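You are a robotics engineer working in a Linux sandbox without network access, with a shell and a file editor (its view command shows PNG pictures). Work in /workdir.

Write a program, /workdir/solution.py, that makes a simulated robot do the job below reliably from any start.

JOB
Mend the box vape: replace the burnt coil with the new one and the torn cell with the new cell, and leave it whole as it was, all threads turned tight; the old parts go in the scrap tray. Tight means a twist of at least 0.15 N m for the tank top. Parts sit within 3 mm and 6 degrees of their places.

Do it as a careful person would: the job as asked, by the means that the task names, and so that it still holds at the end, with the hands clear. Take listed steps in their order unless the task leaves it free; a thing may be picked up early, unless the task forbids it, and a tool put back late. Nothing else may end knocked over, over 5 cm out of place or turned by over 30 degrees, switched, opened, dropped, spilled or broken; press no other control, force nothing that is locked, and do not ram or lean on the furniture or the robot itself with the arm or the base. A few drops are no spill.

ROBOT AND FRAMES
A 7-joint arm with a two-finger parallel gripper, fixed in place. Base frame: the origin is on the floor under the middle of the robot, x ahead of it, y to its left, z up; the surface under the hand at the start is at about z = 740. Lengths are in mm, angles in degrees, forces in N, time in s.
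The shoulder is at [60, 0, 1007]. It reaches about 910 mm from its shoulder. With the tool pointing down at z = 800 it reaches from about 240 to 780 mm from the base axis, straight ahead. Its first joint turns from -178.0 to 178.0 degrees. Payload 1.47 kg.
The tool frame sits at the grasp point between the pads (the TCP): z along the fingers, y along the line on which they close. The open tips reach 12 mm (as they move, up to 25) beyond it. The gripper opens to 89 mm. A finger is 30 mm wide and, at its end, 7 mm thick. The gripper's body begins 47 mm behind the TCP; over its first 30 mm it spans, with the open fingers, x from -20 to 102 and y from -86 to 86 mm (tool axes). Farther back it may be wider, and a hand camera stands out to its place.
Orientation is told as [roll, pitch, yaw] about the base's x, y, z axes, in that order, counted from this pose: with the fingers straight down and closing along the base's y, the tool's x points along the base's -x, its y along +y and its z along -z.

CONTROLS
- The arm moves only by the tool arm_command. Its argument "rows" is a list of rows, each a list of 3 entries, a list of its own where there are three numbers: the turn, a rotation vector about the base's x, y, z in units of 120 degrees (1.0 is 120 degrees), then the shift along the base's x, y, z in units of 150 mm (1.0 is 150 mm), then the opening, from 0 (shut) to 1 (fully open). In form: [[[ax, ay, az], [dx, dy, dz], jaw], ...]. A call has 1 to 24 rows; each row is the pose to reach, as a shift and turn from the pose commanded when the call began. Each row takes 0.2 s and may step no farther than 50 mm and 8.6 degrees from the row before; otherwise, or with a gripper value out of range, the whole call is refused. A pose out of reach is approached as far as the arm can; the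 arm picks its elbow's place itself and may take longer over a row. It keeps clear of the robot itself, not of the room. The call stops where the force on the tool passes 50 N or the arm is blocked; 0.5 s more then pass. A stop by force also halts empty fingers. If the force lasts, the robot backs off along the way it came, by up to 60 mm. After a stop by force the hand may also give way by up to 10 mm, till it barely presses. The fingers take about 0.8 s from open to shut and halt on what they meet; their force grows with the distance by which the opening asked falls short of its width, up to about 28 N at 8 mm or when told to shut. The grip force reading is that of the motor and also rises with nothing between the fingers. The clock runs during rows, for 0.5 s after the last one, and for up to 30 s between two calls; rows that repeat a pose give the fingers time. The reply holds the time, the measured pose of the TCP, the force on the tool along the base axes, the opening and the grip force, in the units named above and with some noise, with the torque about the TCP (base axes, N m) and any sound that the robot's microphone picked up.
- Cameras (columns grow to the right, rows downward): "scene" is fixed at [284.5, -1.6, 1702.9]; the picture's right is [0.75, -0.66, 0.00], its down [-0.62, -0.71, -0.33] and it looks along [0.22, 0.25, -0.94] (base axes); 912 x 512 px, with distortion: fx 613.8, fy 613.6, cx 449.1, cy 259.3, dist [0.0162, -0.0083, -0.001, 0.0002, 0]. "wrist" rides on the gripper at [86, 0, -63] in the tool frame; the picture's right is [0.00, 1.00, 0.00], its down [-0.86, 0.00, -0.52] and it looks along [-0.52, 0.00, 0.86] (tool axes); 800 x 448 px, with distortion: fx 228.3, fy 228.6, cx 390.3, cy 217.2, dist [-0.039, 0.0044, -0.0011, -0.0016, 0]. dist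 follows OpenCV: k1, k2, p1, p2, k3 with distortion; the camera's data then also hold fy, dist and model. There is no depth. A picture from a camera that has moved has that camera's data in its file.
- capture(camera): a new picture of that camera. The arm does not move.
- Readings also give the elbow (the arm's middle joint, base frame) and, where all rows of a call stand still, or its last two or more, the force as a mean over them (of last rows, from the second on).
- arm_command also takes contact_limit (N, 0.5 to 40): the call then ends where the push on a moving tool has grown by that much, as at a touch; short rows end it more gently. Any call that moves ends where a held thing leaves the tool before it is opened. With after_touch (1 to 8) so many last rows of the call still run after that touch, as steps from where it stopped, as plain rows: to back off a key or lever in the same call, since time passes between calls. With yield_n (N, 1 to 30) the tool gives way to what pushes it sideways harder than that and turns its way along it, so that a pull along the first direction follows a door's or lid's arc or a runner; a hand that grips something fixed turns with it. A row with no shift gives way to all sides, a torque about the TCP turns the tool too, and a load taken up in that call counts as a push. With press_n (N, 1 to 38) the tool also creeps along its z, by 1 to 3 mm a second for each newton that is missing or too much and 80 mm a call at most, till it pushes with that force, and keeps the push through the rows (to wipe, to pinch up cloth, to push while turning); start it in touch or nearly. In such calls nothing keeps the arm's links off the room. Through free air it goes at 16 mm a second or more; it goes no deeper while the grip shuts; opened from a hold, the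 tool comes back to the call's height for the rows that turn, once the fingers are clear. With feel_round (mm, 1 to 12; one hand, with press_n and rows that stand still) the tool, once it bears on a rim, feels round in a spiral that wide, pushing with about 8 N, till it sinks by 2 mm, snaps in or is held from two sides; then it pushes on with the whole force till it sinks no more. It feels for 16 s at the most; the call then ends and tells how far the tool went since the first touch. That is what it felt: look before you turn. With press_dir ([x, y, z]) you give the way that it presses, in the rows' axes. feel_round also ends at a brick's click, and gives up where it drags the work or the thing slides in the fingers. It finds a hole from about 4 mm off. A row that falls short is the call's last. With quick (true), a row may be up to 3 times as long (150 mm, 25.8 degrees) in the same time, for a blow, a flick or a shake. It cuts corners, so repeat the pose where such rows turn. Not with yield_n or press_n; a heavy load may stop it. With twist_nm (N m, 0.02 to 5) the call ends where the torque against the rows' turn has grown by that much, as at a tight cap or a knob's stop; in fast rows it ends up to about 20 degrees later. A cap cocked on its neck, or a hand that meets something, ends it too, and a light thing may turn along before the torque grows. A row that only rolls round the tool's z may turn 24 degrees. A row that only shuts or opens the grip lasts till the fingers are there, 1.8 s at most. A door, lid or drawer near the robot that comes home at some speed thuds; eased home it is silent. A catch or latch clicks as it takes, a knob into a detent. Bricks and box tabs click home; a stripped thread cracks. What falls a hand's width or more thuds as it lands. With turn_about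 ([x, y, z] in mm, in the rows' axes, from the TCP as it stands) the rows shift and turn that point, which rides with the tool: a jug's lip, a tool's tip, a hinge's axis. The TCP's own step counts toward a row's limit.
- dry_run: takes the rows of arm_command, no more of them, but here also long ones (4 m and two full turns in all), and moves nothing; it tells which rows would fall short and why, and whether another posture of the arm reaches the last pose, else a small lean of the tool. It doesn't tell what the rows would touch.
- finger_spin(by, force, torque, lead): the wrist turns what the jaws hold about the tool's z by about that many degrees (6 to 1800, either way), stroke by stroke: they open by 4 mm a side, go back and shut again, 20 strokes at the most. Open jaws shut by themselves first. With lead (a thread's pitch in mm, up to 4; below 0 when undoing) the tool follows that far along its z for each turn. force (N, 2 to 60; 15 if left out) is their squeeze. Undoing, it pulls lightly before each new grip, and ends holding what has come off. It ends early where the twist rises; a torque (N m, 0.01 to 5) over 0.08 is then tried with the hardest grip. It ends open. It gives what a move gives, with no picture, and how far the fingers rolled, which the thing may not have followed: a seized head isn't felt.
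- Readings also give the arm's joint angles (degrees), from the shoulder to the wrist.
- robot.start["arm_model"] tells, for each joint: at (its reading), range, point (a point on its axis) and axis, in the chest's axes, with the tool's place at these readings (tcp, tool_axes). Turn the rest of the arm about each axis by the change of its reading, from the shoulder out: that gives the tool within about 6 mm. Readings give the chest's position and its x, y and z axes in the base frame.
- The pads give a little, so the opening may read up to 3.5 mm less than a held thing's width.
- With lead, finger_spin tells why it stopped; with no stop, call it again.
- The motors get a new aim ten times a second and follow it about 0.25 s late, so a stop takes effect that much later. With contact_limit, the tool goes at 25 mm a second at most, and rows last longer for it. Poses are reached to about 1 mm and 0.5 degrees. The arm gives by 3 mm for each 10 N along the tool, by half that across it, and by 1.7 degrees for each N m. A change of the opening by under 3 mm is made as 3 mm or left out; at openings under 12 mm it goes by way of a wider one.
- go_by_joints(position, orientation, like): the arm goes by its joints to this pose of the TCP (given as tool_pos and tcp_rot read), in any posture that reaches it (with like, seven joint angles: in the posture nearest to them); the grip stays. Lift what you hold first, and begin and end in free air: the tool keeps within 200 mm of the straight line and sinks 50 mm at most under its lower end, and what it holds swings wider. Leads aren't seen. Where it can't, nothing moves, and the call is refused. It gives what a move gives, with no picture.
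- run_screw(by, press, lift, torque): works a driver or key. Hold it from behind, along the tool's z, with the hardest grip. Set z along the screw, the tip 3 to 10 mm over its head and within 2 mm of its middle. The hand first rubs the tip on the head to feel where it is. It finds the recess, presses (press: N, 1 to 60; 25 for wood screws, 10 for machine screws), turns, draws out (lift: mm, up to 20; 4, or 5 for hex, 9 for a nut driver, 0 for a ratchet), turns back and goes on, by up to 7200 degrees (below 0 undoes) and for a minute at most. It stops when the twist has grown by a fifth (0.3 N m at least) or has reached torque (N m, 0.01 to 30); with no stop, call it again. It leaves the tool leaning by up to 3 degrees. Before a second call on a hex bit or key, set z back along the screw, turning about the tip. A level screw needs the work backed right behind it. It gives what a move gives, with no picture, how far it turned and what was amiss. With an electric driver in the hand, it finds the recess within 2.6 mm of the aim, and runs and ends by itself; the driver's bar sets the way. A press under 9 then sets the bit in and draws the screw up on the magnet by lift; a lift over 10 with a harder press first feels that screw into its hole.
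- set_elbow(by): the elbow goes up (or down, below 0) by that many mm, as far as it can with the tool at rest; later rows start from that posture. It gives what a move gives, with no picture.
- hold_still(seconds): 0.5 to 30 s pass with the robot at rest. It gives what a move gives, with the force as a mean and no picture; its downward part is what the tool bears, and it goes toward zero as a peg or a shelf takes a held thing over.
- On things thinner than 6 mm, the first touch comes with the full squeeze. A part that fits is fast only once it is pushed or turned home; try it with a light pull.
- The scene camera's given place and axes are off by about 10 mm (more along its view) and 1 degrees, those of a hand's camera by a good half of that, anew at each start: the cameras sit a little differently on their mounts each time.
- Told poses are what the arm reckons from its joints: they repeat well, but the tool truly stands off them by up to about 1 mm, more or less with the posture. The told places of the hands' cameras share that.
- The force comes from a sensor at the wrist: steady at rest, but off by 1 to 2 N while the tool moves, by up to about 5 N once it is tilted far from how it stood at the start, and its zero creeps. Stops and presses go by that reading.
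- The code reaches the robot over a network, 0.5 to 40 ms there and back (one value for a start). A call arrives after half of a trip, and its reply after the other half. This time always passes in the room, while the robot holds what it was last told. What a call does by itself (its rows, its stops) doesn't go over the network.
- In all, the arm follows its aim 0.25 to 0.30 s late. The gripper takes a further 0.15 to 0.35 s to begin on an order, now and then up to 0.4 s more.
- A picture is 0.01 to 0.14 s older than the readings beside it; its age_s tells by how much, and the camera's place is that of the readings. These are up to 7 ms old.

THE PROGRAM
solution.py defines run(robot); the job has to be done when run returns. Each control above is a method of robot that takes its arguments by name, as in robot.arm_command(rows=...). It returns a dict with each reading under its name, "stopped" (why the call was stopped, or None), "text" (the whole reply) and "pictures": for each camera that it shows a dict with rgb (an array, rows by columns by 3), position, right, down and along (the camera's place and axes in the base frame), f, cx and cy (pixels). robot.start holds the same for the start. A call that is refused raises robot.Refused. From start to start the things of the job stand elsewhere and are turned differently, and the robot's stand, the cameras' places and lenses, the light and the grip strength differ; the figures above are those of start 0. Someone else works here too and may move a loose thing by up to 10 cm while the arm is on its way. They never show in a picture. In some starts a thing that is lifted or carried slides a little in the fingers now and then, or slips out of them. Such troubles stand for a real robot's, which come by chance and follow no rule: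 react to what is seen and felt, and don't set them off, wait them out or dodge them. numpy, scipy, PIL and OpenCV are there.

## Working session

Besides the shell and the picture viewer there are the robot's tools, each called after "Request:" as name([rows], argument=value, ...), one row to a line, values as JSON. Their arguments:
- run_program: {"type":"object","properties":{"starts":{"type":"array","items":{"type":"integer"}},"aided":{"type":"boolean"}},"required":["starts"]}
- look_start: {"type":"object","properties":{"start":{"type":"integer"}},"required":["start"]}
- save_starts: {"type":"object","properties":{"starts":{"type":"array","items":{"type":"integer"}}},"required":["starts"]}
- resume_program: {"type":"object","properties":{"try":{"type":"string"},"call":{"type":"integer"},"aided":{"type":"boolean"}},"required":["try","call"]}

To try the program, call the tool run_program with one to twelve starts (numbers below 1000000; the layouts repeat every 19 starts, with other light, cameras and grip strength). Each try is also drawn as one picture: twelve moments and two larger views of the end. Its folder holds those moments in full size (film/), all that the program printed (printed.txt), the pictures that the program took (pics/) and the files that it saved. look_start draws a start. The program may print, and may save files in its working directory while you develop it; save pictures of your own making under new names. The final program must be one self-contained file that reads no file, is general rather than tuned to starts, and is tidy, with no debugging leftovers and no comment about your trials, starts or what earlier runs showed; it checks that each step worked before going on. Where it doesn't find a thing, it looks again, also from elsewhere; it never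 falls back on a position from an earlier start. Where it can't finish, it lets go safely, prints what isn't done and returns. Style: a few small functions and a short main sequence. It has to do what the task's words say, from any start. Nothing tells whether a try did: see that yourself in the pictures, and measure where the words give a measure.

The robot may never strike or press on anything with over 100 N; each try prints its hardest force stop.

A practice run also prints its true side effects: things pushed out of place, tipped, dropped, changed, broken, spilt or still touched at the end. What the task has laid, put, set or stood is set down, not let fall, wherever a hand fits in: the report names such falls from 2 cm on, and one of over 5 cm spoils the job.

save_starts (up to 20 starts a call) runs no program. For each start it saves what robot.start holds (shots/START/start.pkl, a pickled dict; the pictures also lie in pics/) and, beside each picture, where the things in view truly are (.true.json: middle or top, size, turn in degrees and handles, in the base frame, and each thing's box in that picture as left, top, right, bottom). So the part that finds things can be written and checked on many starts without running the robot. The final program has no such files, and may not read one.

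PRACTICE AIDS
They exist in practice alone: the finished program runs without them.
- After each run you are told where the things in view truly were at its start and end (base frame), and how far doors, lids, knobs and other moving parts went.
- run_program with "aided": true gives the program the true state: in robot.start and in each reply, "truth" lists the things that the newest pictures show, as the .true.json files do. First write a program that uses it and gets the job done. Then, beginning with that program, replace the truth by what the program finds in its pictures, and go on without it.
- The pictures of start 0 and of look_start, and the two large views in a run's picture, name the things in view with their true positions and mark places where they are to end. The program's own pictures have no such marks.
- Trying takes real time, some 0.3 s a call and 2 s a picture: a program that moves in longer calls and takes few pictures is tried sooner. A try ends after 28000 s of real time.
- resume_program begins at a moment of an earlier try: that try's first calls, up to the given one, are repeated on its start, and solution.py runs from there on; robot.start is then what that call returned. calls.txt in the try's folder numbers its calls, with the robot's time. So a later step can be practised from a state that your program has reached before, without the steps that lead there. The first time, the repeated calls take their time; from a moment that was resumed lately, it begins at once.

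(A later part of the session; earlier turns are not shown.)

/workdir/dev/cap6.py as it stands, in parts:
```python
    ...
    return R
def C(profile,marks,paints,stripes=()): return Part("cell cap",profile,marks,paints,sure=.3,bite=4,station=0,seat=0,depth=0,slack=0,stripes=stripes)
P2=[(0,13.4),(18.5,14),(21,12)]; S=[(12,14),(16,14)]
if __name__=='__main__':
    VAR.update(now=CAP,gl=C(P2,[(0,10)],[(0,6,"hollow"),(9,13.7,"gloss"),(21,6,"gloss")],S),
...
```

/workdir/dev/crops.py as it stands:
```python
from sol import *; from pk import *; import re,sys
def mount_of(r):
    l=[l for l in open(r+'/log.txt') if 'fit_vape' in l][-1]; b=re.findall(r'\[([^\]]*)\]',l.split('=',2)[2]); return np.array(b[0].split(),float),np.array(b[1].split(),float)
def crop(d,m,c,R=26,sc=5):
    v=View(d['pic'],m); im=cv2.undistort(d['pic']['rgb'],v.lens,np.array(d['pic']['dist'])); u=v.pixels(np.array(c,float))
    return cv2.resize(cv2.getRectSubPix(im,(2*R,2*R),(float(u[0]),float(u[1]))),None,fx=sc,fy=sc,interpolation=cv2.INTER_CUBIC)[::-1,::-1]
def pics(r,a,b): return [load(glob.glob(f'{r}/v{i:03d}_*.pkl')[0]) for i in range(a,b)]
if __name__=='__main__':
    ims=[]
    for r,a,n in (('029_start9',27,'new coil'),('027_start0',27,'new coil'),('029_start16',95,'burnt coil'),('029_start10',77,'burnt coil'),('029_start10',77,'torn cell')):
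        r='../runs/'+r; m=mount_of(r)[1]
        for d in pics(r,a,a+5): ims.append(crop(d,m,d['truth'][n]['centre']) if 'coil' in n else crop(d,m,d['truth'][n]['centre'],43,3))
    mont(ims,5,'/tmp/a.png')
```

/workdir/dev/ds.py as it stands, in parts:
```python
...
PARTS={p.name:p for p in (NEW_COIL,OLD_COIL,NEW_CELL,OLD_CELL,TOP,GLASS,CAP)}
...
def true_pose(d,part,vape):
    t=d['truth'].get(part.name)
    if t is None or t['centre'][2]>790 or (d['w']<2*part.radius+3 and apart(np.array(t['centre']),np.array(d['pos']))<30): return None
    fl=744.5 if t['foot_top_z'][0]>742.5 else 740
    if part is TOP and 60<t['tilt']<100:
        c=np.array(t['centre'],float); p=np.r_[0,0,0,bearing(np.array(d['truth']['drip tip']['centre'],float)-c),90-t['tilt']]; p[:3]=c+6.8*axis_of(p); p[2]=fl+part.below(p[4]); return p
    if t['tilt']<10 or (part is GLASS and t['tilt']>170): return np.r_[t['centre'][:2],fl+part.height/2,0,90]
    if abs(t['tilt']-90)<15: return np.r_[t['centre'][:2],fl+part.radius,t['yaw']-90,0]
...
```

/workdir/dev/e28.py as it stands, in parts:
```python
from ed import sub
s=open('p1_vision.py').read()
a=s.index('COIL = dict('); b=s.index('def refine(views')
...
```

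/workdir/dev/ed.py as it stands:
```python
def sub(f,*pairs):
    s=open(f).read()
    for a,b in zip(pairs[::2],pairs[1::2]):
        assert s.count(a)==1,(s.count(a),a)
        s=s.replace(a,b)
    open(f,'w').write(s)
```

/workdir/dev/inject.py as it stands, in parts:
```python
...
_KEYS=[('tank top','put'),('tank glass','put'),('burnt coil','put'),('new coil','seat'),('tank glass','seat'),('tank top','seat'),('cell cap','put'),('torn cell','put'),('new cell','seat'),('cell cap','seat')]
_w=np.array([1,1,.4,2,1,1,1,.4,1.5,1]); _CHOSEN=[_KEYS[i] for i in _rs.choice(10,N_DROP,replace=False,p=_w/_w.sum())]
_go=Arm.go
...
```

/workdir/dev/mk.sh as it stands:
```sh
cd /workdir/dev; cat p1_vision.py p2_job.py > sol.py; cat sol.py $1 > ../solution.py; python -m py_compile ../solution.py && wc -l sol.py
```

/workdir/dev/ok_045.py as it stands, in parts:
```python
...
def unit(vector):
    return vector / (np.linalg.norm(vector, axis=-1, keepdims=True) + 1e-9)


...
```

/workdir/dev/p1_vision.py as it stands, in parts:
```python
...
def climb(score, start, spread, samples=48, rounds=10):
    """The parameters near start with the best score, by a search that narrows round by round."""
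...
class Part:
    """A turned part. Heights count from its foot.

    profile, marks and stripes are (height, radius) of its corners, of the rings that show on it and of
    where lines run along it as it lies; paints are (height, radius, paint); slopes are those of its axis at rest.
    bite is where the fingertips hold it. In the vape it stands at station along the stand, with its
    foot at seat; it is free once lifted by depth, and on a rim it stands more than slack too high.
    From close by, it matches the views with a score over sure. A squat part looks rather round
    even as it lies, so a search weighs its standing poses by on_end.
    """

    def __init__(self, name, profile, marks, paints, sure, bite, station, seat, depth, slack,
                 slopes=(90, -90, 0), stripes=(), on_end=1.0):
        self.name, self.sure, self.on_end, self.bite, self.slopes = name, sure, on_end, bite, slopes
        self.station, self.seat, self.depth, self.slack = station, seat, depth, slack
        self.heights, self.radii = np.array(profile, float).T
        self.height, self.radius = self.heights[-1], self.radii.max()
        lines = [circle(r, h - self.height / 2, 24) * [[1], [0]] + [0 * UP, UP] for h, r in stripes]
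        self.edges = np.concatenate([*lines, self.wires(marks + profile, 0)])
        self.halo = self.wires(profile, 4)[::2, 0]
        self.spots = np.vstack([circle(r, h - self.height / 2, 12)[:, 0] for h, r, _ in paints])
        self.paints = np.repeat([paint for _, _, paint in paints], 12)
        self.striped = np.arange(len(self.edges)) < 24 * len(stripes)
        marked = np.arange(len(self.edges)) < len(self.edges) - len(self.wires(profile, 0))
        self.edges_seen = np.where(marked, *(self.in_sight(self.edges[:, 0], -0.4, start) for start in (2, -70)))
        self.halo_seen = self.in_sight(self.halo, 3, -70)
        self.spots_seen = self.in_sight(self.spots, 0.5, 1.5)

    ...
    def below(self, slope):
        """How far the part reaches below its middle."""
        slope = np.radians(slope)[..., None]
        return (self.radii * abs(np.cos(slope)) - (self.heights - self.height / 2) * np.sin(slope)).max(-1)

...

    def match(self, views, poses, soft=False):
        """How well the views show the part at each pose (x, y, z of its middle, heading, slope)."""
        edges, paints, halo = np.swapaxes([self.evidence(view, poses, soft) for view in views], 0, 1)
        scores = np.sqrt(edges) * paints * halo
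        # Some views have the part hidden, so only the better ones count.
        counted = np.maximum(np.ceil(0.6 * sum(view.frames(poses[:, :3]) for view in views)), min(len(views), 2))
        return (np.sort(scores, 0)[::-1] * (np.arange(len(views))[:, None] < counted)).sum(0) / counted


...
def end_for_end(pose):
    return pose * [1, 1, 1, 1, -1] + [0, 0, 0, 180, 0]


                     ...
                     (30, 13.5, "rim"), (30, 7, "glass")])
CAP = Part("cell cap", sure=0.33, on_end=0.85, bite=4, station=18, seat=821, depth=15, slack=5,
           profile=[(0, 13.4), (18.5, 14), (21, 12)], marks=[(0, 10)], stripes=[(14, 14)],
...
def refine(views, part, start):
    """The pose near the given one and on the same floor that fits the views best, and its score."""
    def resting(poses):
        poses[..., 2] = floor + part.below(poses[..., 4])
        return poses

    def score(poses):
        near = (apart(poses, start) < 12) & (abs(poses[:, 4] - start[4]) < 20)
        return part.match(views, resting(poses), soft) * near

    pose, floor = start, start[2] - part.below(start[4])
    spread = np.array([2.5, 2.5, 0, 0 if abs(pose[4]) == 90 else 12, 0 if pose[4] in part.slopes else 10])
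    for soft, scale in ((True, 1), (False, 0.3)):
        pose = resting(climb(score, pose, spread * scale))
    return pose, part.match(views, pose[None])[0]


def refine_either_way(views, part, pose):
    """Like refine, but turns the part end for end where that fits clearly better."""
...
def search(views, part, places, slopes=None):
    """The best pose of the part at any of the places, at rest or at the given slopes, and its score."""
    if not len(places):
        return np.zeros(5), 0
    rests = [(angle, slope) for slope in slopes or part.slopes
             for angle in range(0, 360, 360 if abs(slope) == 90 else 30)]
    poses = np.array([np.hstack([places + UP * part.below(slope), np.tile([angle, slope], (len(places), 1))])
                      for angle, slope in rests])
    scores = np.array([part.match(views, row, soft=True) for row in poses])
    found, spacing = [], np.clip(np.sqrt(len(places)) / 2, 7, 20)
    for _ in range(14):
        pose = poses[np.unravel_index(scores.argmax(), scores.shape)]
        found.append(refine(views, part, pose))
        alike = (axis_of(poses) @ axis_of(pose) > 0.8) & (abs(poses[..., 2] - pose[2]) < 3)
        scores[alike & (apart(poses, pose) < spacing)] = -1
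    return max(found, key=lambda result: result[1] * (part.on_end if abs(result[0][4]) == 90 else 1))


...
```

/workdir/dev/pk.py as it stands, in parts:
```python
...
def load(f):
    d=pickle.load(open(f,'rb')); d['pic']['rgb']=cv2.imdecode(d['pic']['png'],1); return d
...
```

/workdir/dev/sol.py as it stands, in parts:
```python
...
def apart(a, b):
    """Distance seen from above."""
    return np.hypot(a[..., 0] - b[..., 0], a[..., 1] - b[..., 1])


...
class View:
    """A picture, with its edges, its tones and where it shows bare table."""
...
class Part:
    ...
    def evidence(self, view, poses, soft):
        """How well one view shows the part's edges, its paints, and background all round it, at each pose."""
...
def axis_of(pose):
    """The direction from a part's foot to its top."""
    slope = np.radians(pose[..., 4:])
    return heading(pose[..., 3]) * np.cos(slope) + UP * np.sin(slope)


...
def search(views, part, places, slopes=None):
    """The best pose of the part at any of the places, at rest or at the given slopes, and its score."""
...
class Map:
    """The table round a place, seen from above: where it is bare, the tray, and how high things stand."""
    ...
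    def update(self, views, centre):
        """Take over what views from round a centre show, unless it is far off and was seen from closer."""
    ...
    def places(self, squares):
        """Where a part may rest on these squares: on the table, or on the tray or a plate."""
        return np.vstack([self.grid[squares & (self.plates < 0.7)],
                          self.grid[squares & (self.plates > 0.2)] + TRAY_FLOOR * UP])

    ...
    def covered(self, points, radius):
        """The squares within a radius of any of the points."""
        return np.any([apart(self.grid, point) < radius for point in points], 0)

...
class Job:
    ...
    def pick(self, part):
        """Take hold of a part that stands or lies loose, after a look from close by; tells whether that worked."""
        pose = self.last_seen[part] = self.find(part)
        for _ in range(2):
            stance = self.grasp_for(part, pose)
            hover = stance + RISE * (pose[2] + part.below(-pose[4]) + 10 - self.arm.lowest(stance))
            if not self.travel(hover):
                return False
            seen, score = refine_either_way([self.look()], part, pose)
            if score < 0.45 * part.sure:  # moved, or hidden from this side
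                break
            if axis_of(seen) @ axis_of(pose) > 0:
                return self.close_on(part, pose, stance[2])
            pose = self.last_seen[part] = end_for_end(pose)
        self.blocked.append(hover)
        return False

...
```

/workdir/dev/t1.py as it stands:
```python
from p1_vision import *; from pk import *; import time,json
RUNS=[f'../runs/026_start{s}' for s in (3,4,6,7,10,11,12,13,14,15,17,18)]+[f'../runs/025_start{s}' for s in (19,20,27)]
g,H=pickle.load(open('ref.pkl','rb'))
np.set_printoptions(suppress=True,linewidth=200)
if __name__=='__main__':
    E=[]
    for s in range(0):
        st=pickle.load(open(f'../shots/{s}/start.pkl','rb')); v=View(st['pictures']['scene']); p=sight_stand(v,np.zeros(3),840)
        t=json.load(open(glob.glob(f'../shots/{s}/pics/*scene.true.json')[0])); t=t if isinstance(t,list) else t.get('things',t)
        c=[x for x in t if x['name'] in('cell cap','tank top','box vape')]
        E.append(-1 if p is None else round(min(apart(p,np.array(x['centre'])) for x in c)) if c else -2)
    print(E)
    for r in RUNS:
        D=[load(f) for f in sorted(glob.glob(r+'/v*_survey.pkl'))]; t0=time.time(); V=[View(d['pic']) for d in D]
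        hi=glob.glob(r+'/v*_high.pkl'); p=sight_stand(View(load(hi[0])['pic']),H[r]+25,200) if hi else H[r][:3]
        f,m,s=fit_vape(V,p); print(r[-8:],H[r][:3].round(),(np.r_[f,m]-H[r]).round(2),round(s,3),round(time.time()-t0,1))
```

View /tmp/a.png

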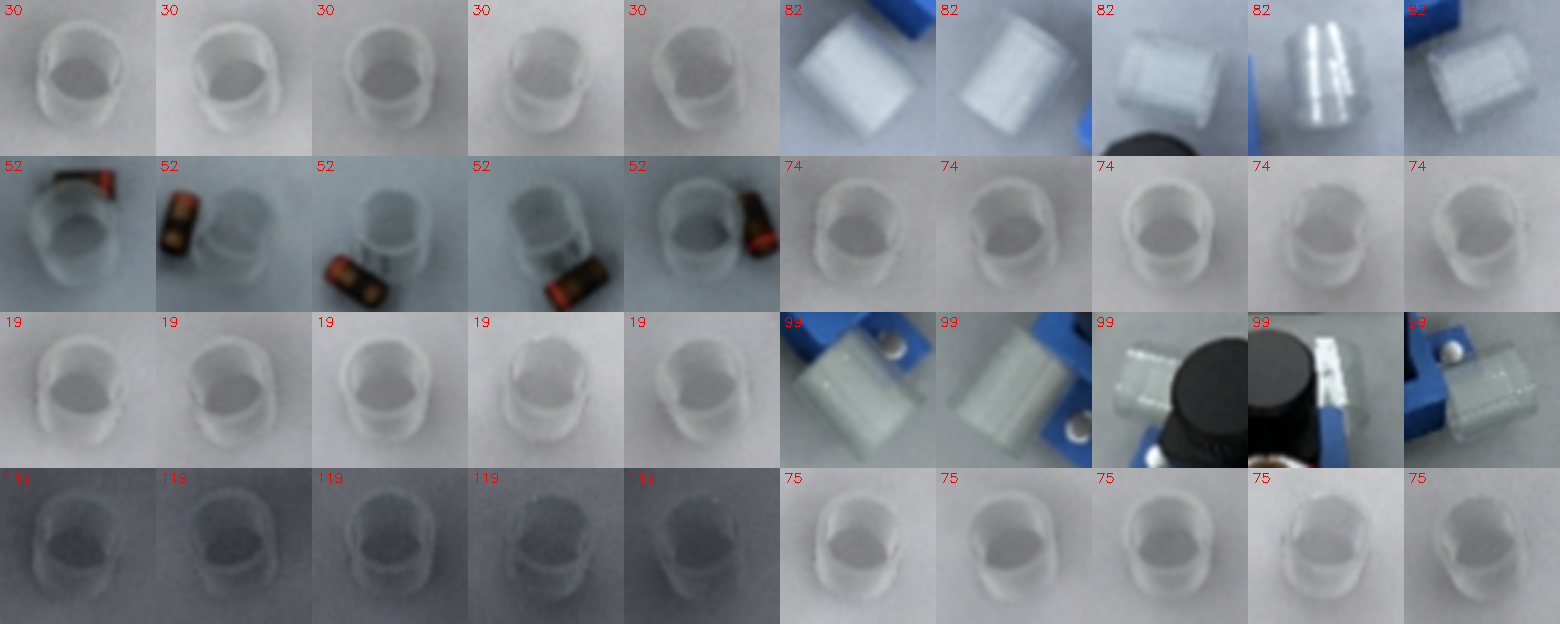

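```bash
cd /workdir/dev && grep -h "search (.*tank glass" ../runs/04[1-5]*/log.txt | sed 's/  */ /g' | grep "tilt 0" | awk '{print}' | python -c "
import sys,re,numpy as np
R=[]
for l in sys.stdin:
    b=re.findall(r'\[([^\]]*)\]',l); p=np.array(b[1].split(),float); e=np.array(b[2].split(),float); s=float(re.search(r'\] ([0-9.]+)\) err',l).group(1))
    if np.hypot(*e[:2])<15: R.append((np.hypot(*e[:2]).round(1),p[4],s))
print(len(R),sorted(R)[-12:],[r for r in R if r[1]!=90])" | sed 's/np.float64//g'
cat > all2.py <<'E'
from all1 import *
import sol
def full(j):
    n,r,fs,m,p=j; P=PARTS[n]; V=[View(load(f)['pic'],m) for f in fs] if isinstance(fs[0],str) else [View(x,m) for x in fs]
    cen=np.mean([v.place for v in V],0); M=Map(cen); M.update(V,cen); F=[]
    old=sol.refine
    def spy(*a):
        x=old(*a); F.append((x[0].copy(),x[1],np.array([P.evidence(w,x[0][None],False) for w in V])[...,0])); return x
    sol.refine=spy; search(V,P,M.places(M.covered([p],16))); sol.refine=old
    return n,r,p,F
L=[]
for n in PARTS:
    if n=='cell cap': continue
    a=[j for j in J if j[0]==n and j[4][4]!=90]; b=[j for j in J if j[0]==n and j[4][4]==90]
    L+=a+b if n=='tank glass' else a[::max(1,len(a)//17)]+b[::len(b)//8]
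import cap6
L+=[('cell cap',r,a,m,p) for r,a,b,m,p in cap6.X]
print(len(L),flush=True)
pickle.dump(mp.Pool(2).map(full,L,1),open('/tmp/full.pkl','wb'))
E
cat > all3.py <<'E'
from ds import *
np.set_printoptions(suppress=True,precision=2,linewidth=220)
R=pickle.load(open(sys.argv[1] if len(sys.argv)>1 else '/tmp/full.pkl','rb'))
for n in PARTS:
    for lying in (1,0):
        C=[x for x in R if x[0]==n and (abs(x[2][4])!=90)==lying]
        if not C: continue
        print(n,'lying' if lying else 'standing',len(C))
        for name,key in (('0.5',lambda f:f[1]),('x.5',lambda f:f[1]*f[2][:,0].mean()**.5),('x1',lambda f:f[1]*f[2][:,0].mean())):
            ra,er,fl=[],[],0
            for _,r,p,F in C:
                ok=[f for f in F if (abs if n!='cell cap' or lying else float)(axis_of(f[0])@axis_of(p))>0.85]; bad=[f for f in F if not any(f is o for o in ok)]
                ra.append(max(map(key,ok),default=0)/max(map(key,bad),default=1e-3)); b=max(F,key=key); er.append(apart(b[0],p)); fl+=axis_of(b[0])@axis_of(p)<-0.8
            print('    ',name,'ratio',np.sort(ra)[:7],'err',np.sort(er)[-4:],'flipped',fl)
E
time python all2.py && python all3.py
```

```text
48 [((1.1), (90.0), 0.4), ((1.1), (90.0), 0.43), ((1.2), (90.0), 0.36), ((1.3), (90.0), 0.41), ((1.3), (90.0), 0.49), ((1.4), (90.0), 0.47), ((1.5), (90.0), 0.41), ((1.5), (90.0), 0.45), ((1.5), (90.0), 0.47), ((3.4), (90.0), 0.3), ((3.5), (90.0), 0.4), ((3.9), (90.0), 0.4)] [((1.0), (0.0), 0.33)]
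334
new coil lying 17
     0.5 ratio [1.48 1.52 1.99 2.02 2.05 2.13 2.15] err [1.05 1.12 1.2  4.17] flipped 10
     x.5 ratio [1.63 2.2  2.3  2.37 2.57 2.85 2.99] err [1.1  1.12 1.2  4.2 ] flipped 10
     x1 ratio [1.81 2.35 2.75 2.78 3.33 3.77 3.84] err [1.1  1.12 1.2  4.2 ] flipped 10
new coil standing 9
     0.5 ratio [2.5  2.76 2.79 2.95 3.02 3.11 3.18] err [0.35 0.57 0.65 1.25] flipped 0
     x.5 ratio [3.47 4.27 4.31 4.43 4.67 4.76 5.23] err [0.35 0.57 0.65 1.25] flipped 0
     x1 ratio [4.82 6.43 6.5  6.74 7.02 7.11 8.81] err [0.35 0.57 0.65 1.22] flipped 0
burnt coil lying 19
     0.5 ratio [1.   1.16 1.45 1.45 1.49 1.54 1.6 ] err [1.43 2.53 3.71 4.52] flipped 11
     x.5 ratio [1.15 1.44 1.63 2.03 2.25 2.38 2.49] err [1.43 1.52 1.77 2.53] flipped 12
     x1 ratio [1.33 1.79 2.02 2.93 3.29 3.64 3.9 ] err [1.43 1.43 1.52 1.77] flipped 11
burnt coil standing 9
     0.5 ratio [2.76 3.08 3.43 3.44 3.6  3.68 3.77] err [0.83 0.88 1.26 1.4 ] flipped 0
     x.5 ratio [5.01 5.6  6.01 6.18 6.33 7.15 7.88] err [0.83 0.88 1.26 1.39] flipped 0
     x1 ratio [ 8.08 10.   10.48 10.72 11.13 13.29 16.21] err [0.83 0.88 1.26 1.39] flipped 0
new cell lying 17
     0.5 ratio [2.06 2.1  2.32 2.35 2.42 2.64 2.67] err [1.43 1.69 2.02 4.56] flipped 6
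     x.5 ratio [3.31 3.41 3.76 4.03 4.69 5.03 5.37] err [1.43 1.52 1.87 4.56] flipped 7
     x1 ratio [5.32 5.56 6.01 7.02 8.98 9.45 9.94] err [1.43 1.52 1.87 4.56] flipped 7
new cell standing 9
     0.5 ratio [ 7.22  8.93  9.29 10.83 11.27 11.35 13.29] err [0.92 0.94 1.04 1.16] flipped 0
     x.5 ratio [13.89 20.82 21.44 25.5  26.52 28.9  36.5 ] err [0.76 0.94 1.04 1.16] flipped 0
     x1 ratio [26.72 46.67 51.48 56.21 62.38 73.58 99.99] err [0.76 0.94 1.04 1.16] flipped 0
torn cell lying 7
     0.5 ratio [1.74 2.07 2.3  3.16 3.2  4.04 4.72] err [ 0.79  0.93  1.46 17.09] flipped 2
     x.5 ratio [ 2.67  3.39  4.16  7.02  7.42 10.5  11.69] err [ 0.79  0.93  1.46 17.09] flipped 2
     x1 ratio [ 4.09  5.56  7.52 13.75 17.2  27.31 28.94] err [ 0.78  0.93  1.46 17.09] flipped 2
torn cell standing 9
     0.5 ratio [ 7.08  7.74  8.42  9.    9.47 10.8  10.84] err [0.7  0.81 0.95 1.22] flipped 0
     x.5 ratio [14.04 16.56 18.92 20.65 24.66 24.75 27.09] err [0.67 0.81 0.95 1.2 ] flipped 0
     x1 ratio [27.86 33.14 42.56 47.36 55.66 56.09 59.92] err [0.67 0.83 0.93 1.2 ] flipped 0
tank top lying 32
     0.5 ratio [1.14 1.25 1.47 1.5  1.51 1.63 1.65] err [1.11 1.42 1.63 2.17] flipped 0
     x.5 ratio [2.09 2.17 2.28 2.29 2.29 2.35 2.42] err [1.11 1.42 1.63 2.17] flipped 0
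     x1 ratio [3.01 3.05 3.08 3.36 3.37 3.47 3.52] err [1.11 1.42 1.63 2.17] flipped 0
tank top standing 9
     0.5 ratio [4.93 5.35 6.03 6.18 6.49 6.63 7.13] err [1.06 1.18 1.46 2.27] flipped 0
     x.5 ratio [10.77 14.28 16.63 16.71 17.8  18.39 18.86] err [1.06 1.18 1.23 1.46] flipped 0
     x1 ratio [21.87 41.24 41.38 44.74 46.3  47.45 50.48] err [1.02 1.18 1.23 1.46] flipped 0
tank glass lying 17
     0.5 ratio [0.97 1.1  1.15 1.19 1.22 1.25 1.28] err [3.3  3.43 4.26 5.87] flipped 6
     x.5 ratio [1.04 1.33 1.4  1.47 1.57 1.67 1.68] err [3.3  3.43 4.26 5.87] flipped 8
     x1 ratio [1.11 1.53 1.74 1.76 1.82 2.06 2.17] err [3.3  3.43 3.93 5.87] flipped 10
tank glass standing 108
     0.5 ratio [0.88 0.95 0.98 0.99 1.03 1.05 1.08] err [3.64 3.78 3.83 3.95] flipped 0
     x.5 ratio [0.96 1.   1.14 1.16 1.3  1.33 1.38] err [3.64 3.78 3.83 3.95] flipped 0
     x1 ratio [0.96 1.14 1.3  1.32 1.49 1.61 1.68] err [3.64 3.78 3.83 3.95] flipped 0
cell cap lying 38
     0.5 ratio [1.03 1.04 1.09 1.09 1.11 1.14 1.15] err [1.32 1.55 1.57 1.6 ] flipped 2
     x.5 ratio [1.19 1.2  1.26 1.26 1.29 1.33 1.38] err [1.32 1.53 1.55 1.6 ] flipped 1
     x1 ratio [1.33 1.38 1.43 1.52 1.53 1.53 1.62] err [1.32 1.48 1.51 1.6 ] flipped 1
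cell cap standing 34
     0.5 ratio [1.44 1.46 1.48 1.49 1.53 1.53 1.55] err [1.03 1.08 1.16 1.26] flipped 0
     x.5 ratio [1.32 1.35 1.53 1.75 1.78 2.27 2.3 ] err [1.03 1.08 1.16 1.26] flipped 0
     x1 ratio [1.2  1.24 1.44 1.69 1.74 3.13 3.29] err [1.03 1.08 1.16 1.26] flipped 0
real	5m51.040s
user	11m30.046s
sys	0m2.493s
```

```bash
cd /workdir/dev && python - <<'E'
from ed import sub
sub('p1_vision.py',
'''    From close by, it matches the views with a score over sure. A squat part looks rather round
    even as it lies, so a search weighs its standing poses by on_end.
''','''    From close by, it matches the views with a score over sure.
''',
'''stripes=(), on_end=1.0):
        self.name, self.sure, self.on_end, self.bite, self.slopes = name, sure, on_end, bite, slopes
''','''stripes=()):
        self.name, self.sure, self.bite, self.slopes = name, sure, bite, slopes
''',
'sure=0.33, on_end=0.85, ','sure=0.33, ',
'''    def match(self, views, poses, soft=False):
        """How well the views show the part at each pose (x, y, z of its middle, heading, slope)."""
''','''    def match(self, views, poses, soft=False, strict=False):
        """How well the views show the part at each pose (x, y, z of its middle, heading, slope).

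        Its paints tell it from other things; to tell just how it rests, a strict match goes more by its edges.
        """
''',
'''        scores = np.sqrt(edges) * paints * halo
''','''        scores = edges ** (1.5 if strict else 0.5) * paints * halo
''',
'''    return max(found, key=lambda result: result[1] * (part.on_end if abs(result[0][4]) == 90 else 1))
''','''    best, score = max(found, key=lambda result: result[1])
    rivals = np.array([pose for pose, _ in found if apart(pose, best) < 10])
    return rivals[part.match(views, rivals, strict=True).argmax()], score
''')
E
cat p1_vision.py p2_job.py > sol.py
cat > gl2.py <<'E'
from all1 import *
import sol
G=[j for j in J if j[0]=='tank glass']
def mk(s1,s2,scale=0.3):
    def refine(views, part, start):
        def resting(poses):
            poses[..., 2] = floor + part.below(poses[..., 4]); return poses
        def score(poses):
            near = (apart(poses, start) < 12) & (abs(poses[:, 4] - start[4]) < 20)
            return part.match(views, resting(poses), soft, s1 if soft else s2) * near
        pose, floor = start, start[2] - part.below(start[4])
        spread = np.array([2.5, 2.5, 0, 0 if abs(pose[4]) == 90 else 12, 0 if pose[4] in part.slopes else 10])
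        for soft, sc in ((True, 1), (False, scale)):
            pose = resting(climb(score, pose, spread * sc))
        return pose, part.match(views, pose[None])[0]
    return refine
VAR={'00':mk(0,0),'01':mk(0,1),'11':mk(1,1),'01w':mk(0,1,0.8),'11w':mk(1,1,0.8)}
def two(j):
    n,r,fs,m,p=j; V=[View(load(f)['pic'],m) for f in fs]; q=p.copy(); q[:2]+=np.random.default_rng(int(p[0])).uniform(-2,2,2); q[2]=(740 if p[2]-PARTS[n].below(p[4])<742 else 744)+PARTS[n].below(p[4])
    out=[]
    for f in VAR.values():
        x=max([f(V,PARTS[n],q.copy())]+([f(V,PARTS[n],end_for_end(q))] if q[4]==0 and n!='tank glass' else []),key=lambda x:x[1]); out.append([x[1],apart(x[0],p)])
    return out
if __name__=='__main__':
    A=np.array(mp.Pool(2).map(two,G,1)); S=np.array([j[4][4]==90 for j in G])
    for i,k in enumerate(VAR):
        for s in (S,~S): print(k,'score',np.sort(A[s,i,0])[:4],'err',np.sort(A[s,i,1])[::-1][:12],np.median(A[s,i,1]).round(2))
E
time python gl2.py
```

```text
00 score [0.28 0.29 0.29 0.3 ] err [6.25 3.95 3.83 3.79 3.64 3.59 3.41 3.25 2.44 2.41 1.97 1.68] 0.7
00 score [0.22 0.28 0.3  0.3 ] err [5.9  5.16 4.67 4.28 4.22 3.02 2.99 2.69 1.08 0.98 0.97 0.88] 1.08
01 score [0.27 0.28 0.29 0.3 ] err [5.75 3.97 3.78 3.77 3.75 2.85 2.57 2.4  2.31 1.58 1.58 1.52] 0.68
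01 score [0.22 0.28 0.3  0.3 ] err [6.57 5.35 4.86 4.38 4.34 4.27 4.18 3.49 2.91 1.05 1.02 0.97] 2.91
11 score [0.27 0.3  0.31 0.33] err [1.58 1.57 1.52 1.5  1.49 1.4  1.4  1.38 1.37 1.21 1.16 1.12] 0.65
11 score [0.22 0.25 0.26 0.27] err [11.98 11.63  9.01  4.78  4.35  4.27  3.58  3.31  2.96  1.02  1.02  0.97] 2.96
01w score [0.27 0.29 0.31 0.33] err [1.58 1.58 1.51 1.49 1.48 1.4  1.4  1.39 1.38 1.24 1.18 1.12] 0.65
01w score [0.22 0.28 0.3  0.3 ] err [6.52 4.78 4.36 4.27 3.9  3.31 2.95 2.88 1.06 0.99 0.98 0.86] 1.06
11w score [0.27 0.29 0.31 0.33] err [1.58 1.58 1.51 1.48 1.47 1.4  1.39 1.37 1.37 1.23 1.16 1.12] 0.65
11w score [0.22 0.26 0.27 0.28] err [11.9  10.09  6.14  4.79  4.34  4.27  3.32  2.91  1.03  1.    0.99  0.87] 1.03
real	1m10.355s
user	2m13.537s
sys	0m3.403s
```

```bash
cd /workdir/dev && python - <<'E'
from ed import sub
sub('p1_vision.py',
'''        return part.match(views, resting(poses), soft) * near
''','''        return part.match(views, resting(poses), soft, strict=not soft) * near
''',
'''    for soft, scale in ((True, 1), (False, 0.3)):
        pose = resting(climb(score, pose, spread * scale))
''','''    for soft, scale in ((True, 1), (False, 0.8)):
        pose = resting(climb(score, pose, spread * scale))
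''')
E
cat p1_vision.py p2_job.py > sol.py
cat > all4.py <<'E'
from all1 import *
import sol, ok_045 as old, cap6
OP={p.name:p for p in (old.NEW_COIL,old.OLD_COIL,old.NEW_CELL,old.OLD_CELL,old.TOP,old.GLASS,old.CAP)}
def full(j):
    n,r,fs,m,p=j[:5]; P=PARTS[n]
    if isinstance(fs[0],str):
        V=[View(load(f)['pic'],m) for f in fs]; k=int(os.path.basename(fs[-1])[1:4]); H=[]
        for f in glob.glob(f'{r}/v{k+1:03d}_pick.pkl'):
            d=load(f); t=true_pose(d,P,None) if d['w']>2*P.radius+3 else None
            if t is not None and apart(t,p)<2 and apart(p,np.array(d['pos']))<30: H=[View(d['pic'],m)]
    else: V=[View(x,m) for x in fs]; H=[View(x,m) for x in j[5]]
    cen=np.mean([v.place for v in V],0); M=Map(cen); M.update(V,cen); out=[]
    for mod,Q in ((old,OP[n]),(sol,P)):
        q,s=mod.search(V,Q,M.places(M.covered([p],16))); h=mod.refine_either_way(H,Q,q.copy()) if H else (q,np.nan)
        out.append([s,apart(q,p),axis_of(q)@axis_of(p),h[1],axis_of(h[0])@axis_of(p)])
    return n,r,p,np.array(out)
L=[]
for n in PARTS:
    if n=='cell cap': continue
    a=[j for j in J if j[0]==n and j[4][4]!=90]; b=[j for j in J if j[0]==n and j[4][4]==90]
    L+=a+b[::2] if n=='tank glass' else a[::max(1,len(a)//30)]+b[::len(b)//14]
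L+=[('cell cap',r,a,m,p,b) for r,a,b,m,p in cap6.X]
print(len(L),flush=True)
R=mp.Pool(2).map(full,L,1); pickle.dump(R,open('/tmp/full4.pkl','wb'))
E
cat > all5.py <<'E'
from ds import *
np.set_printoptions(suppress=True,precision=2,linewidth=220)
R=pickle.load(open('/tmp/full4.pkl','rb'))
for n in PARTS:
    for lying in (1,0):
        A=np.array([x[3] for x in R if x[0]==n and (abs(x[2][4])!=90)==lying]); print(n,'lying' if lying else 'standing',len(A))
        for i in (0,1):
            a=A[:,i]; print('   ','old new'.split()[i],'score',np.sort(a[:,0])[:4],'err',np.sort(a[:,1])[::-1][:4],np.median(a[:,1]).round(2),'ang',np.sort(np.degrees(np.arccos(abs(a[:,2]).clip(0,1))))[::-1][:4].round(),'hover',np.sort(a[:,3])[:4],'turned',(a[:,2]*a[:,4]<0).sum())
E
(python all4.py && python all5.py) > /tmp/all4.txt 2>&1; cat /tmp/all4.txt
```

```text
Still running in the background as job /tmp/bash_jobs.1000/626ddef8d9be (pid 7811).
```

```bash
cat /tmp/all4.txt
```

```text
366
new coil lying 34
    old score [0.13 0.2  0.24 0.26] err [4.17 1.26 1.2  1.2 ] 0.76 ang [7. 7. 4. 3.] hover [0.05 0.05 0.07 0.09] turned 1
    new score [0.13 0.24 0.26 0.26] err [1.28 1.24 1.21 1.18] 0.74 ang [6. 4. 4. 2.] hover [0.05 0.06 0.07 0.1 ] turned 1
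new coil standing 15
    old score [0.25 0.26 0.27 0.28] err [1.99 1.08 0.89 0.8 ] 0.41 ang [0. 0. 0. 0.] hover [0.18 0.19 0.19 0.28] turned 0
    new score [0.24 0.26 0.27 0.27] err [2.03 0.99 0.96 0.79] 0.48 ang [0. 0. 0. 0.] hover [0.18 0.19 0.19 0.27] turned 0
burnt coil lying 19
    old score [0.18 0.2  0.21 0.21] err [4.52 3.71 2.53 1.43] 0.84 ang [35. 27. 16. 14.] hover [0.18 0.2  0.24 0.24] turned 3
    new score [0.17 0.18 0.19 0.2 ] err [1.7  1.29 1.23 1.2 ] 0.83 ang [17.  3.  3.  2.] hover [0.2  0.2  0.24 0.24] turned 2
burnt coil standing 17
    old score [0.27 0.28 0.29 0.3 ] err [1.69 1.4  1.33 1.26] 0.83 ang [0. 0. 0. 0.] hover [nan nan nan nan] turned 0
    new score [0.26 0.28 0.29 0.3 ] err [1.67 1.31 1.14 1.11] 0.69 ang [0. 0. 0. 0.] hover [nan nan nan nan] turned 0
new cell lying 51
    old score [0.28 0.28 0.29 0.38] err [4.56 3.58 3.54 3.47] 0.79 ang [2. 1. 1. 1.] hover [0.14 0.14 0.16 0.17] turned 10
    new score [0.28 0.3  0.31 0.38] err [3.36 2.9  2.73 1.74] 0.67 ang [2. 1. 1. 1.] hover [0.14 0.15 0.18 0.2 ] turned 8
new cell standing 16
    old score [0.45 0.46 0.47 0.49] err [1.41 1.31 1.18 1.15] 0.82 ang [0. 0. 0. 0.] hover [0.33 0.35 0.36 0.41] turned 0
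    new score [0.45 0.46 0.47 0.49] err [1.37 1.17 1.17 1.12] 0.66 ang [0. 0. 0. 0.] hover [0.32 0.35 0.36 0.4 ] turned 0
torn cell lying 7
    old score [0.24 0.37 0.4  0.4 ] err [17.09  1.46  0.93  0.79] 0.79 ang [1. 1. 1. 0.] hover [0.28 0.41 0.44  nan] turned 0
    new score [0.24 0.37 0.4  0.4 ] err [17.    1.68  1.14  0.78] 0.78 ang [2. 1. 0. 0.] hover [0.25 0.4  0.43  nan] turned 0
torn cell standing 17
    old score [0.28 0.28 0.32 0.33] err [1.22 1.19 1.13 1.03] 0.68 ang [0. 0. 0. 0.] hover [nan nan nan nan] turned 0
    new score [0.28 0.28 0.31 0.32] err [1.29 1.15 1.03 1.01] 0.64 ang [0. 0. 0. 0.] hover [nan nan nan nan] turned 0
tank top lying 32
    old score [0.19 0.21 0.21 0.22] err [2.17 1.63 1.42 1.11] 0.58 ang [4. 3. 2. 2.] hover [0.01 0.18 0.18 0.18] turned 0
    new score [0.19 0.2  0.21 0.21] err [2.23 1.61 1.32 1.18] 0.57 ang [4. 3. 2. 2.] hover [0.01 0.17 0.18 0.19] turned 0
tank top standing 15
    old score [0.31 0.34 0.34 0.41] err [1.53 1.19 1.18 1.  ] 0.61 ang [0. 0. 0. 0.] hover [0.12 0.16 0.17 0.2 ] turned 0
    new score [0.31 0.33 0.34 0.41] err [1.34 1.16 1.06 0.9 ] 0.72 ang [0. 0. 0. 0.] hover [0.13 0.15 0.17 0.2 ] turned 0
tank glass lying 17
    old score [0.3  0.31 0.31 0.31] err [5.87 4.26 3.43 3.3 ] 1.05 ang [90.  5.  4.  2.] hover [0.13 0.17 0.22 0.24] turned 0
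    new score [0.3  0.31 0.33 0.33] err [4.15 4.09 3.81 3.45] 1.0 ang [2. 1. 1. 1.] hover [0.21 0.24 0.25 0.29] turned 0
tank glass standing 54
    old score [0.27 0.29 0.34 0.36] err [3.83 3.78 3.64 3.47] 0.8 ang [90. 90.  0.  0.] hover [0.12 0.13 0.13 0.13] turned 0
    new score [0.27 0.33 0.34 0.36] err [1.56 1.52 1.48 1.4 ] 0.61 ang [0. 0. 0. 0.] hover [0.09 0.1  0.12 0.13] turned 0
cell cap lying 38
    old score [0.42 0.44 0.46 0.46] err [2.33 1.61 1.41 1.26] 0.56 ang [90. 90.  6.  3.] hover [0.   0.24 0.28 0.28] turned 2
    new score [0.43 0.43 0.45 0.48] err [1.54 1.52 1.35 1.23] 0.61 ang [5. 2. 1. 1.] hover [0.   0.25 0.26 0.31] turned 1
cell cap standing 34
    old score [0.44 0.53 0.54 0.54] err [1.27 1.08 1.06 1.01] 0.48 ang [0. 0. 0. 0.] hover [0.16 0.27 0.31 0.32] turned 0
    new score [0.46 0.54 0.55 0.56] err [1.18 1.17 0.98 0.97] 0.39 ang [0. 0. 0. 0.] hover [0.2  0.22 0.24 0.27] turned 0
```

```bash
cd /workdir/dev && cat > hov1.py <<'E'
from all1 import *
import ok_045 as old
OP={p.name:p for p in (old.NEW_COIL,old.OLD_COIL,old.NEW_CELL,old.OLD_CELL,old.TOP,old.GLASS,old.CAP)}
def f(j):
    n,r,fs,m,p=j; P=PARTS[n]; k=int(os.path.basename(fs[-1])[1:4])
    for g in glob.glob(f'{r}/v{k+1:03d}_pick.pkl'):
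        d=load(g); t=true_pose(d,P,None) if d['w']>2*P.radius+3 else None
        if t is None or apart(p,np.array(d['pos']))>30 or abs(d['w']-2*P.radius-14)>3: continue
        H=[View(d['pic'],m)]; p=p.copy(); p[2]=(740 if p[2]-P.below(p[4])<742 else 744)+P.below(p[4])
        s=max(refine(H,P,q)[1] for q in [p.copy()]+[end_for_end(p)]*int(p[4]==0)); o=old.refine(H,OP[n],p.copy())[1]
        q=p.copy(); q[:3]+=50*unit((H[0].place-p[:3])*[1,1,0])
        return n,r,k+1,apart(t,p),s,o,refine(H,P,q)[1],p[4]
R=[x for x in mp.Pool(2).map(f,J,4) if x]; pickle.dump(R,open('/tmp/hov1.pkl','wb'))
for n,P in PARTS.items():
    A=np.array([x[3:] for x in R if x[0]==n]); a=A[A[:,0]<2]; b=A[A[:,0]>=8]
    print(n,'thr',round(.45*P.sure,3),len(a),'stand',np.sort(a[a[:,4]==90,1])[:9],'old',np.sort(a[a[:,4]==90,2])[:4],'lying',np.sort(a[a[:,4]!=90,1])[:4],'\n     moved',[(round(x[0]),round(float(x[1]),2)) for x in b],'null',np.sort(a[:,3])[::-1][:8])
E
time python hov1.py
```

```text
new coil thr 0.086 95 stand [0.17 0.18 0.18 0.18 0.19 0.19 0.19 0.2  0.21] old [0.18 0.18 0.18 0.19] lying [0.1  0.14 0.16 0.18] 
     moved [(54, 0.01), (93, 0.01), (95, 0.01), (98, 0.01), (74, 0.01), (70, 0.03), (84, 0.01), (69, 0.0)] null [0.01 0.01 0.01 0.01 0.01 0.01 0.01 0.01]
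burnt coil thr 0.086 4 stand [] old [] lying [0.2  0.24 0.34 0.42] 
     moved [] null [0.01 0.01 0.01 0.  ]
new cell thr 0.077 104 stand [0.19 0.29 0.29 0.31 0.31 0.31 0.31 0.31 0.31] old [0.22 0.29 0.3  0.31] lying [0.23 0.24 0.25 0.25] 
     moved [(70, 0.01)] null [0.1  0.09 0.08 0.08 0.08 0.07 0.07 0.07]
torn cell thr 0.077 3 stand [] old [] lying [0.25 0.4  0.43] 
     moved [] null [0.07 0.06 0.03]
tank top thr 0.068 119 stand [0.05 0.07 0.13 0.14 0.14 0.14 0.14 0.15 0.15] old [0.04 0.07 0.1  0.12] lying [0.01 0.17 0.19 0.2 ] 
     moved [] null [0.05 0.04 0.04 0.03 0.03 0.02 0.02 0.02]
tank glass thr 0.117 111 stand [0.09 0.09 0.1  0.11 0.12 0.13 0.13 0.13 0.14] old [0.1  0.12 0.13 0.13] lying [0.23 0.24 0.29 0.3 ] 
     moved [(55, 0.02), (87, 0.02)] null [0.07 0.05 0.05 0.05 0.04 0.04 0.04 0.04]
cell cap thr 0.149 109 stand [0.2  0.22 0.24 0.25 0.25 0.27 0.28 0.28 0.28] old [0.2  0.26 0.28 0.3 ] lying [0.25 0.31 0.31 0.35] 
     moved [(91, 0.06)] null [0.15 0.15 0.14 0.13 0.13 0.13 0.11 0.11]
real	0m57.492s
user	1m45.790s
sys	0m7.106s
```

```bash
cd /workdir/dev && python - <<'E'
from ed import sub
sub('p2_job.py','if score < 0.45 * part.sure:','if score < 0.3 * part.sure:')
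sub('inject.py',"_w=np.array([1,1,.4,2,1,1,1,.4,1.5,1])","_w=np.array(globals().get('WEIGHTS',[1,1,.4,2,1,1,1,.4,1.5,1]))")
E
sh mk.sh; (cat sol.py spy.py; echo "N_DROP=3; NEAR=(40,130); WEIGHTS=[1,2,.3,1.5,2,1,3,.3,1,3]"; cat inject.py) > ../solution.py; df -h /workdir | tail -1
```

```text
1140 sol.py
/dev/vda        252G   17G   65G  20% /
```

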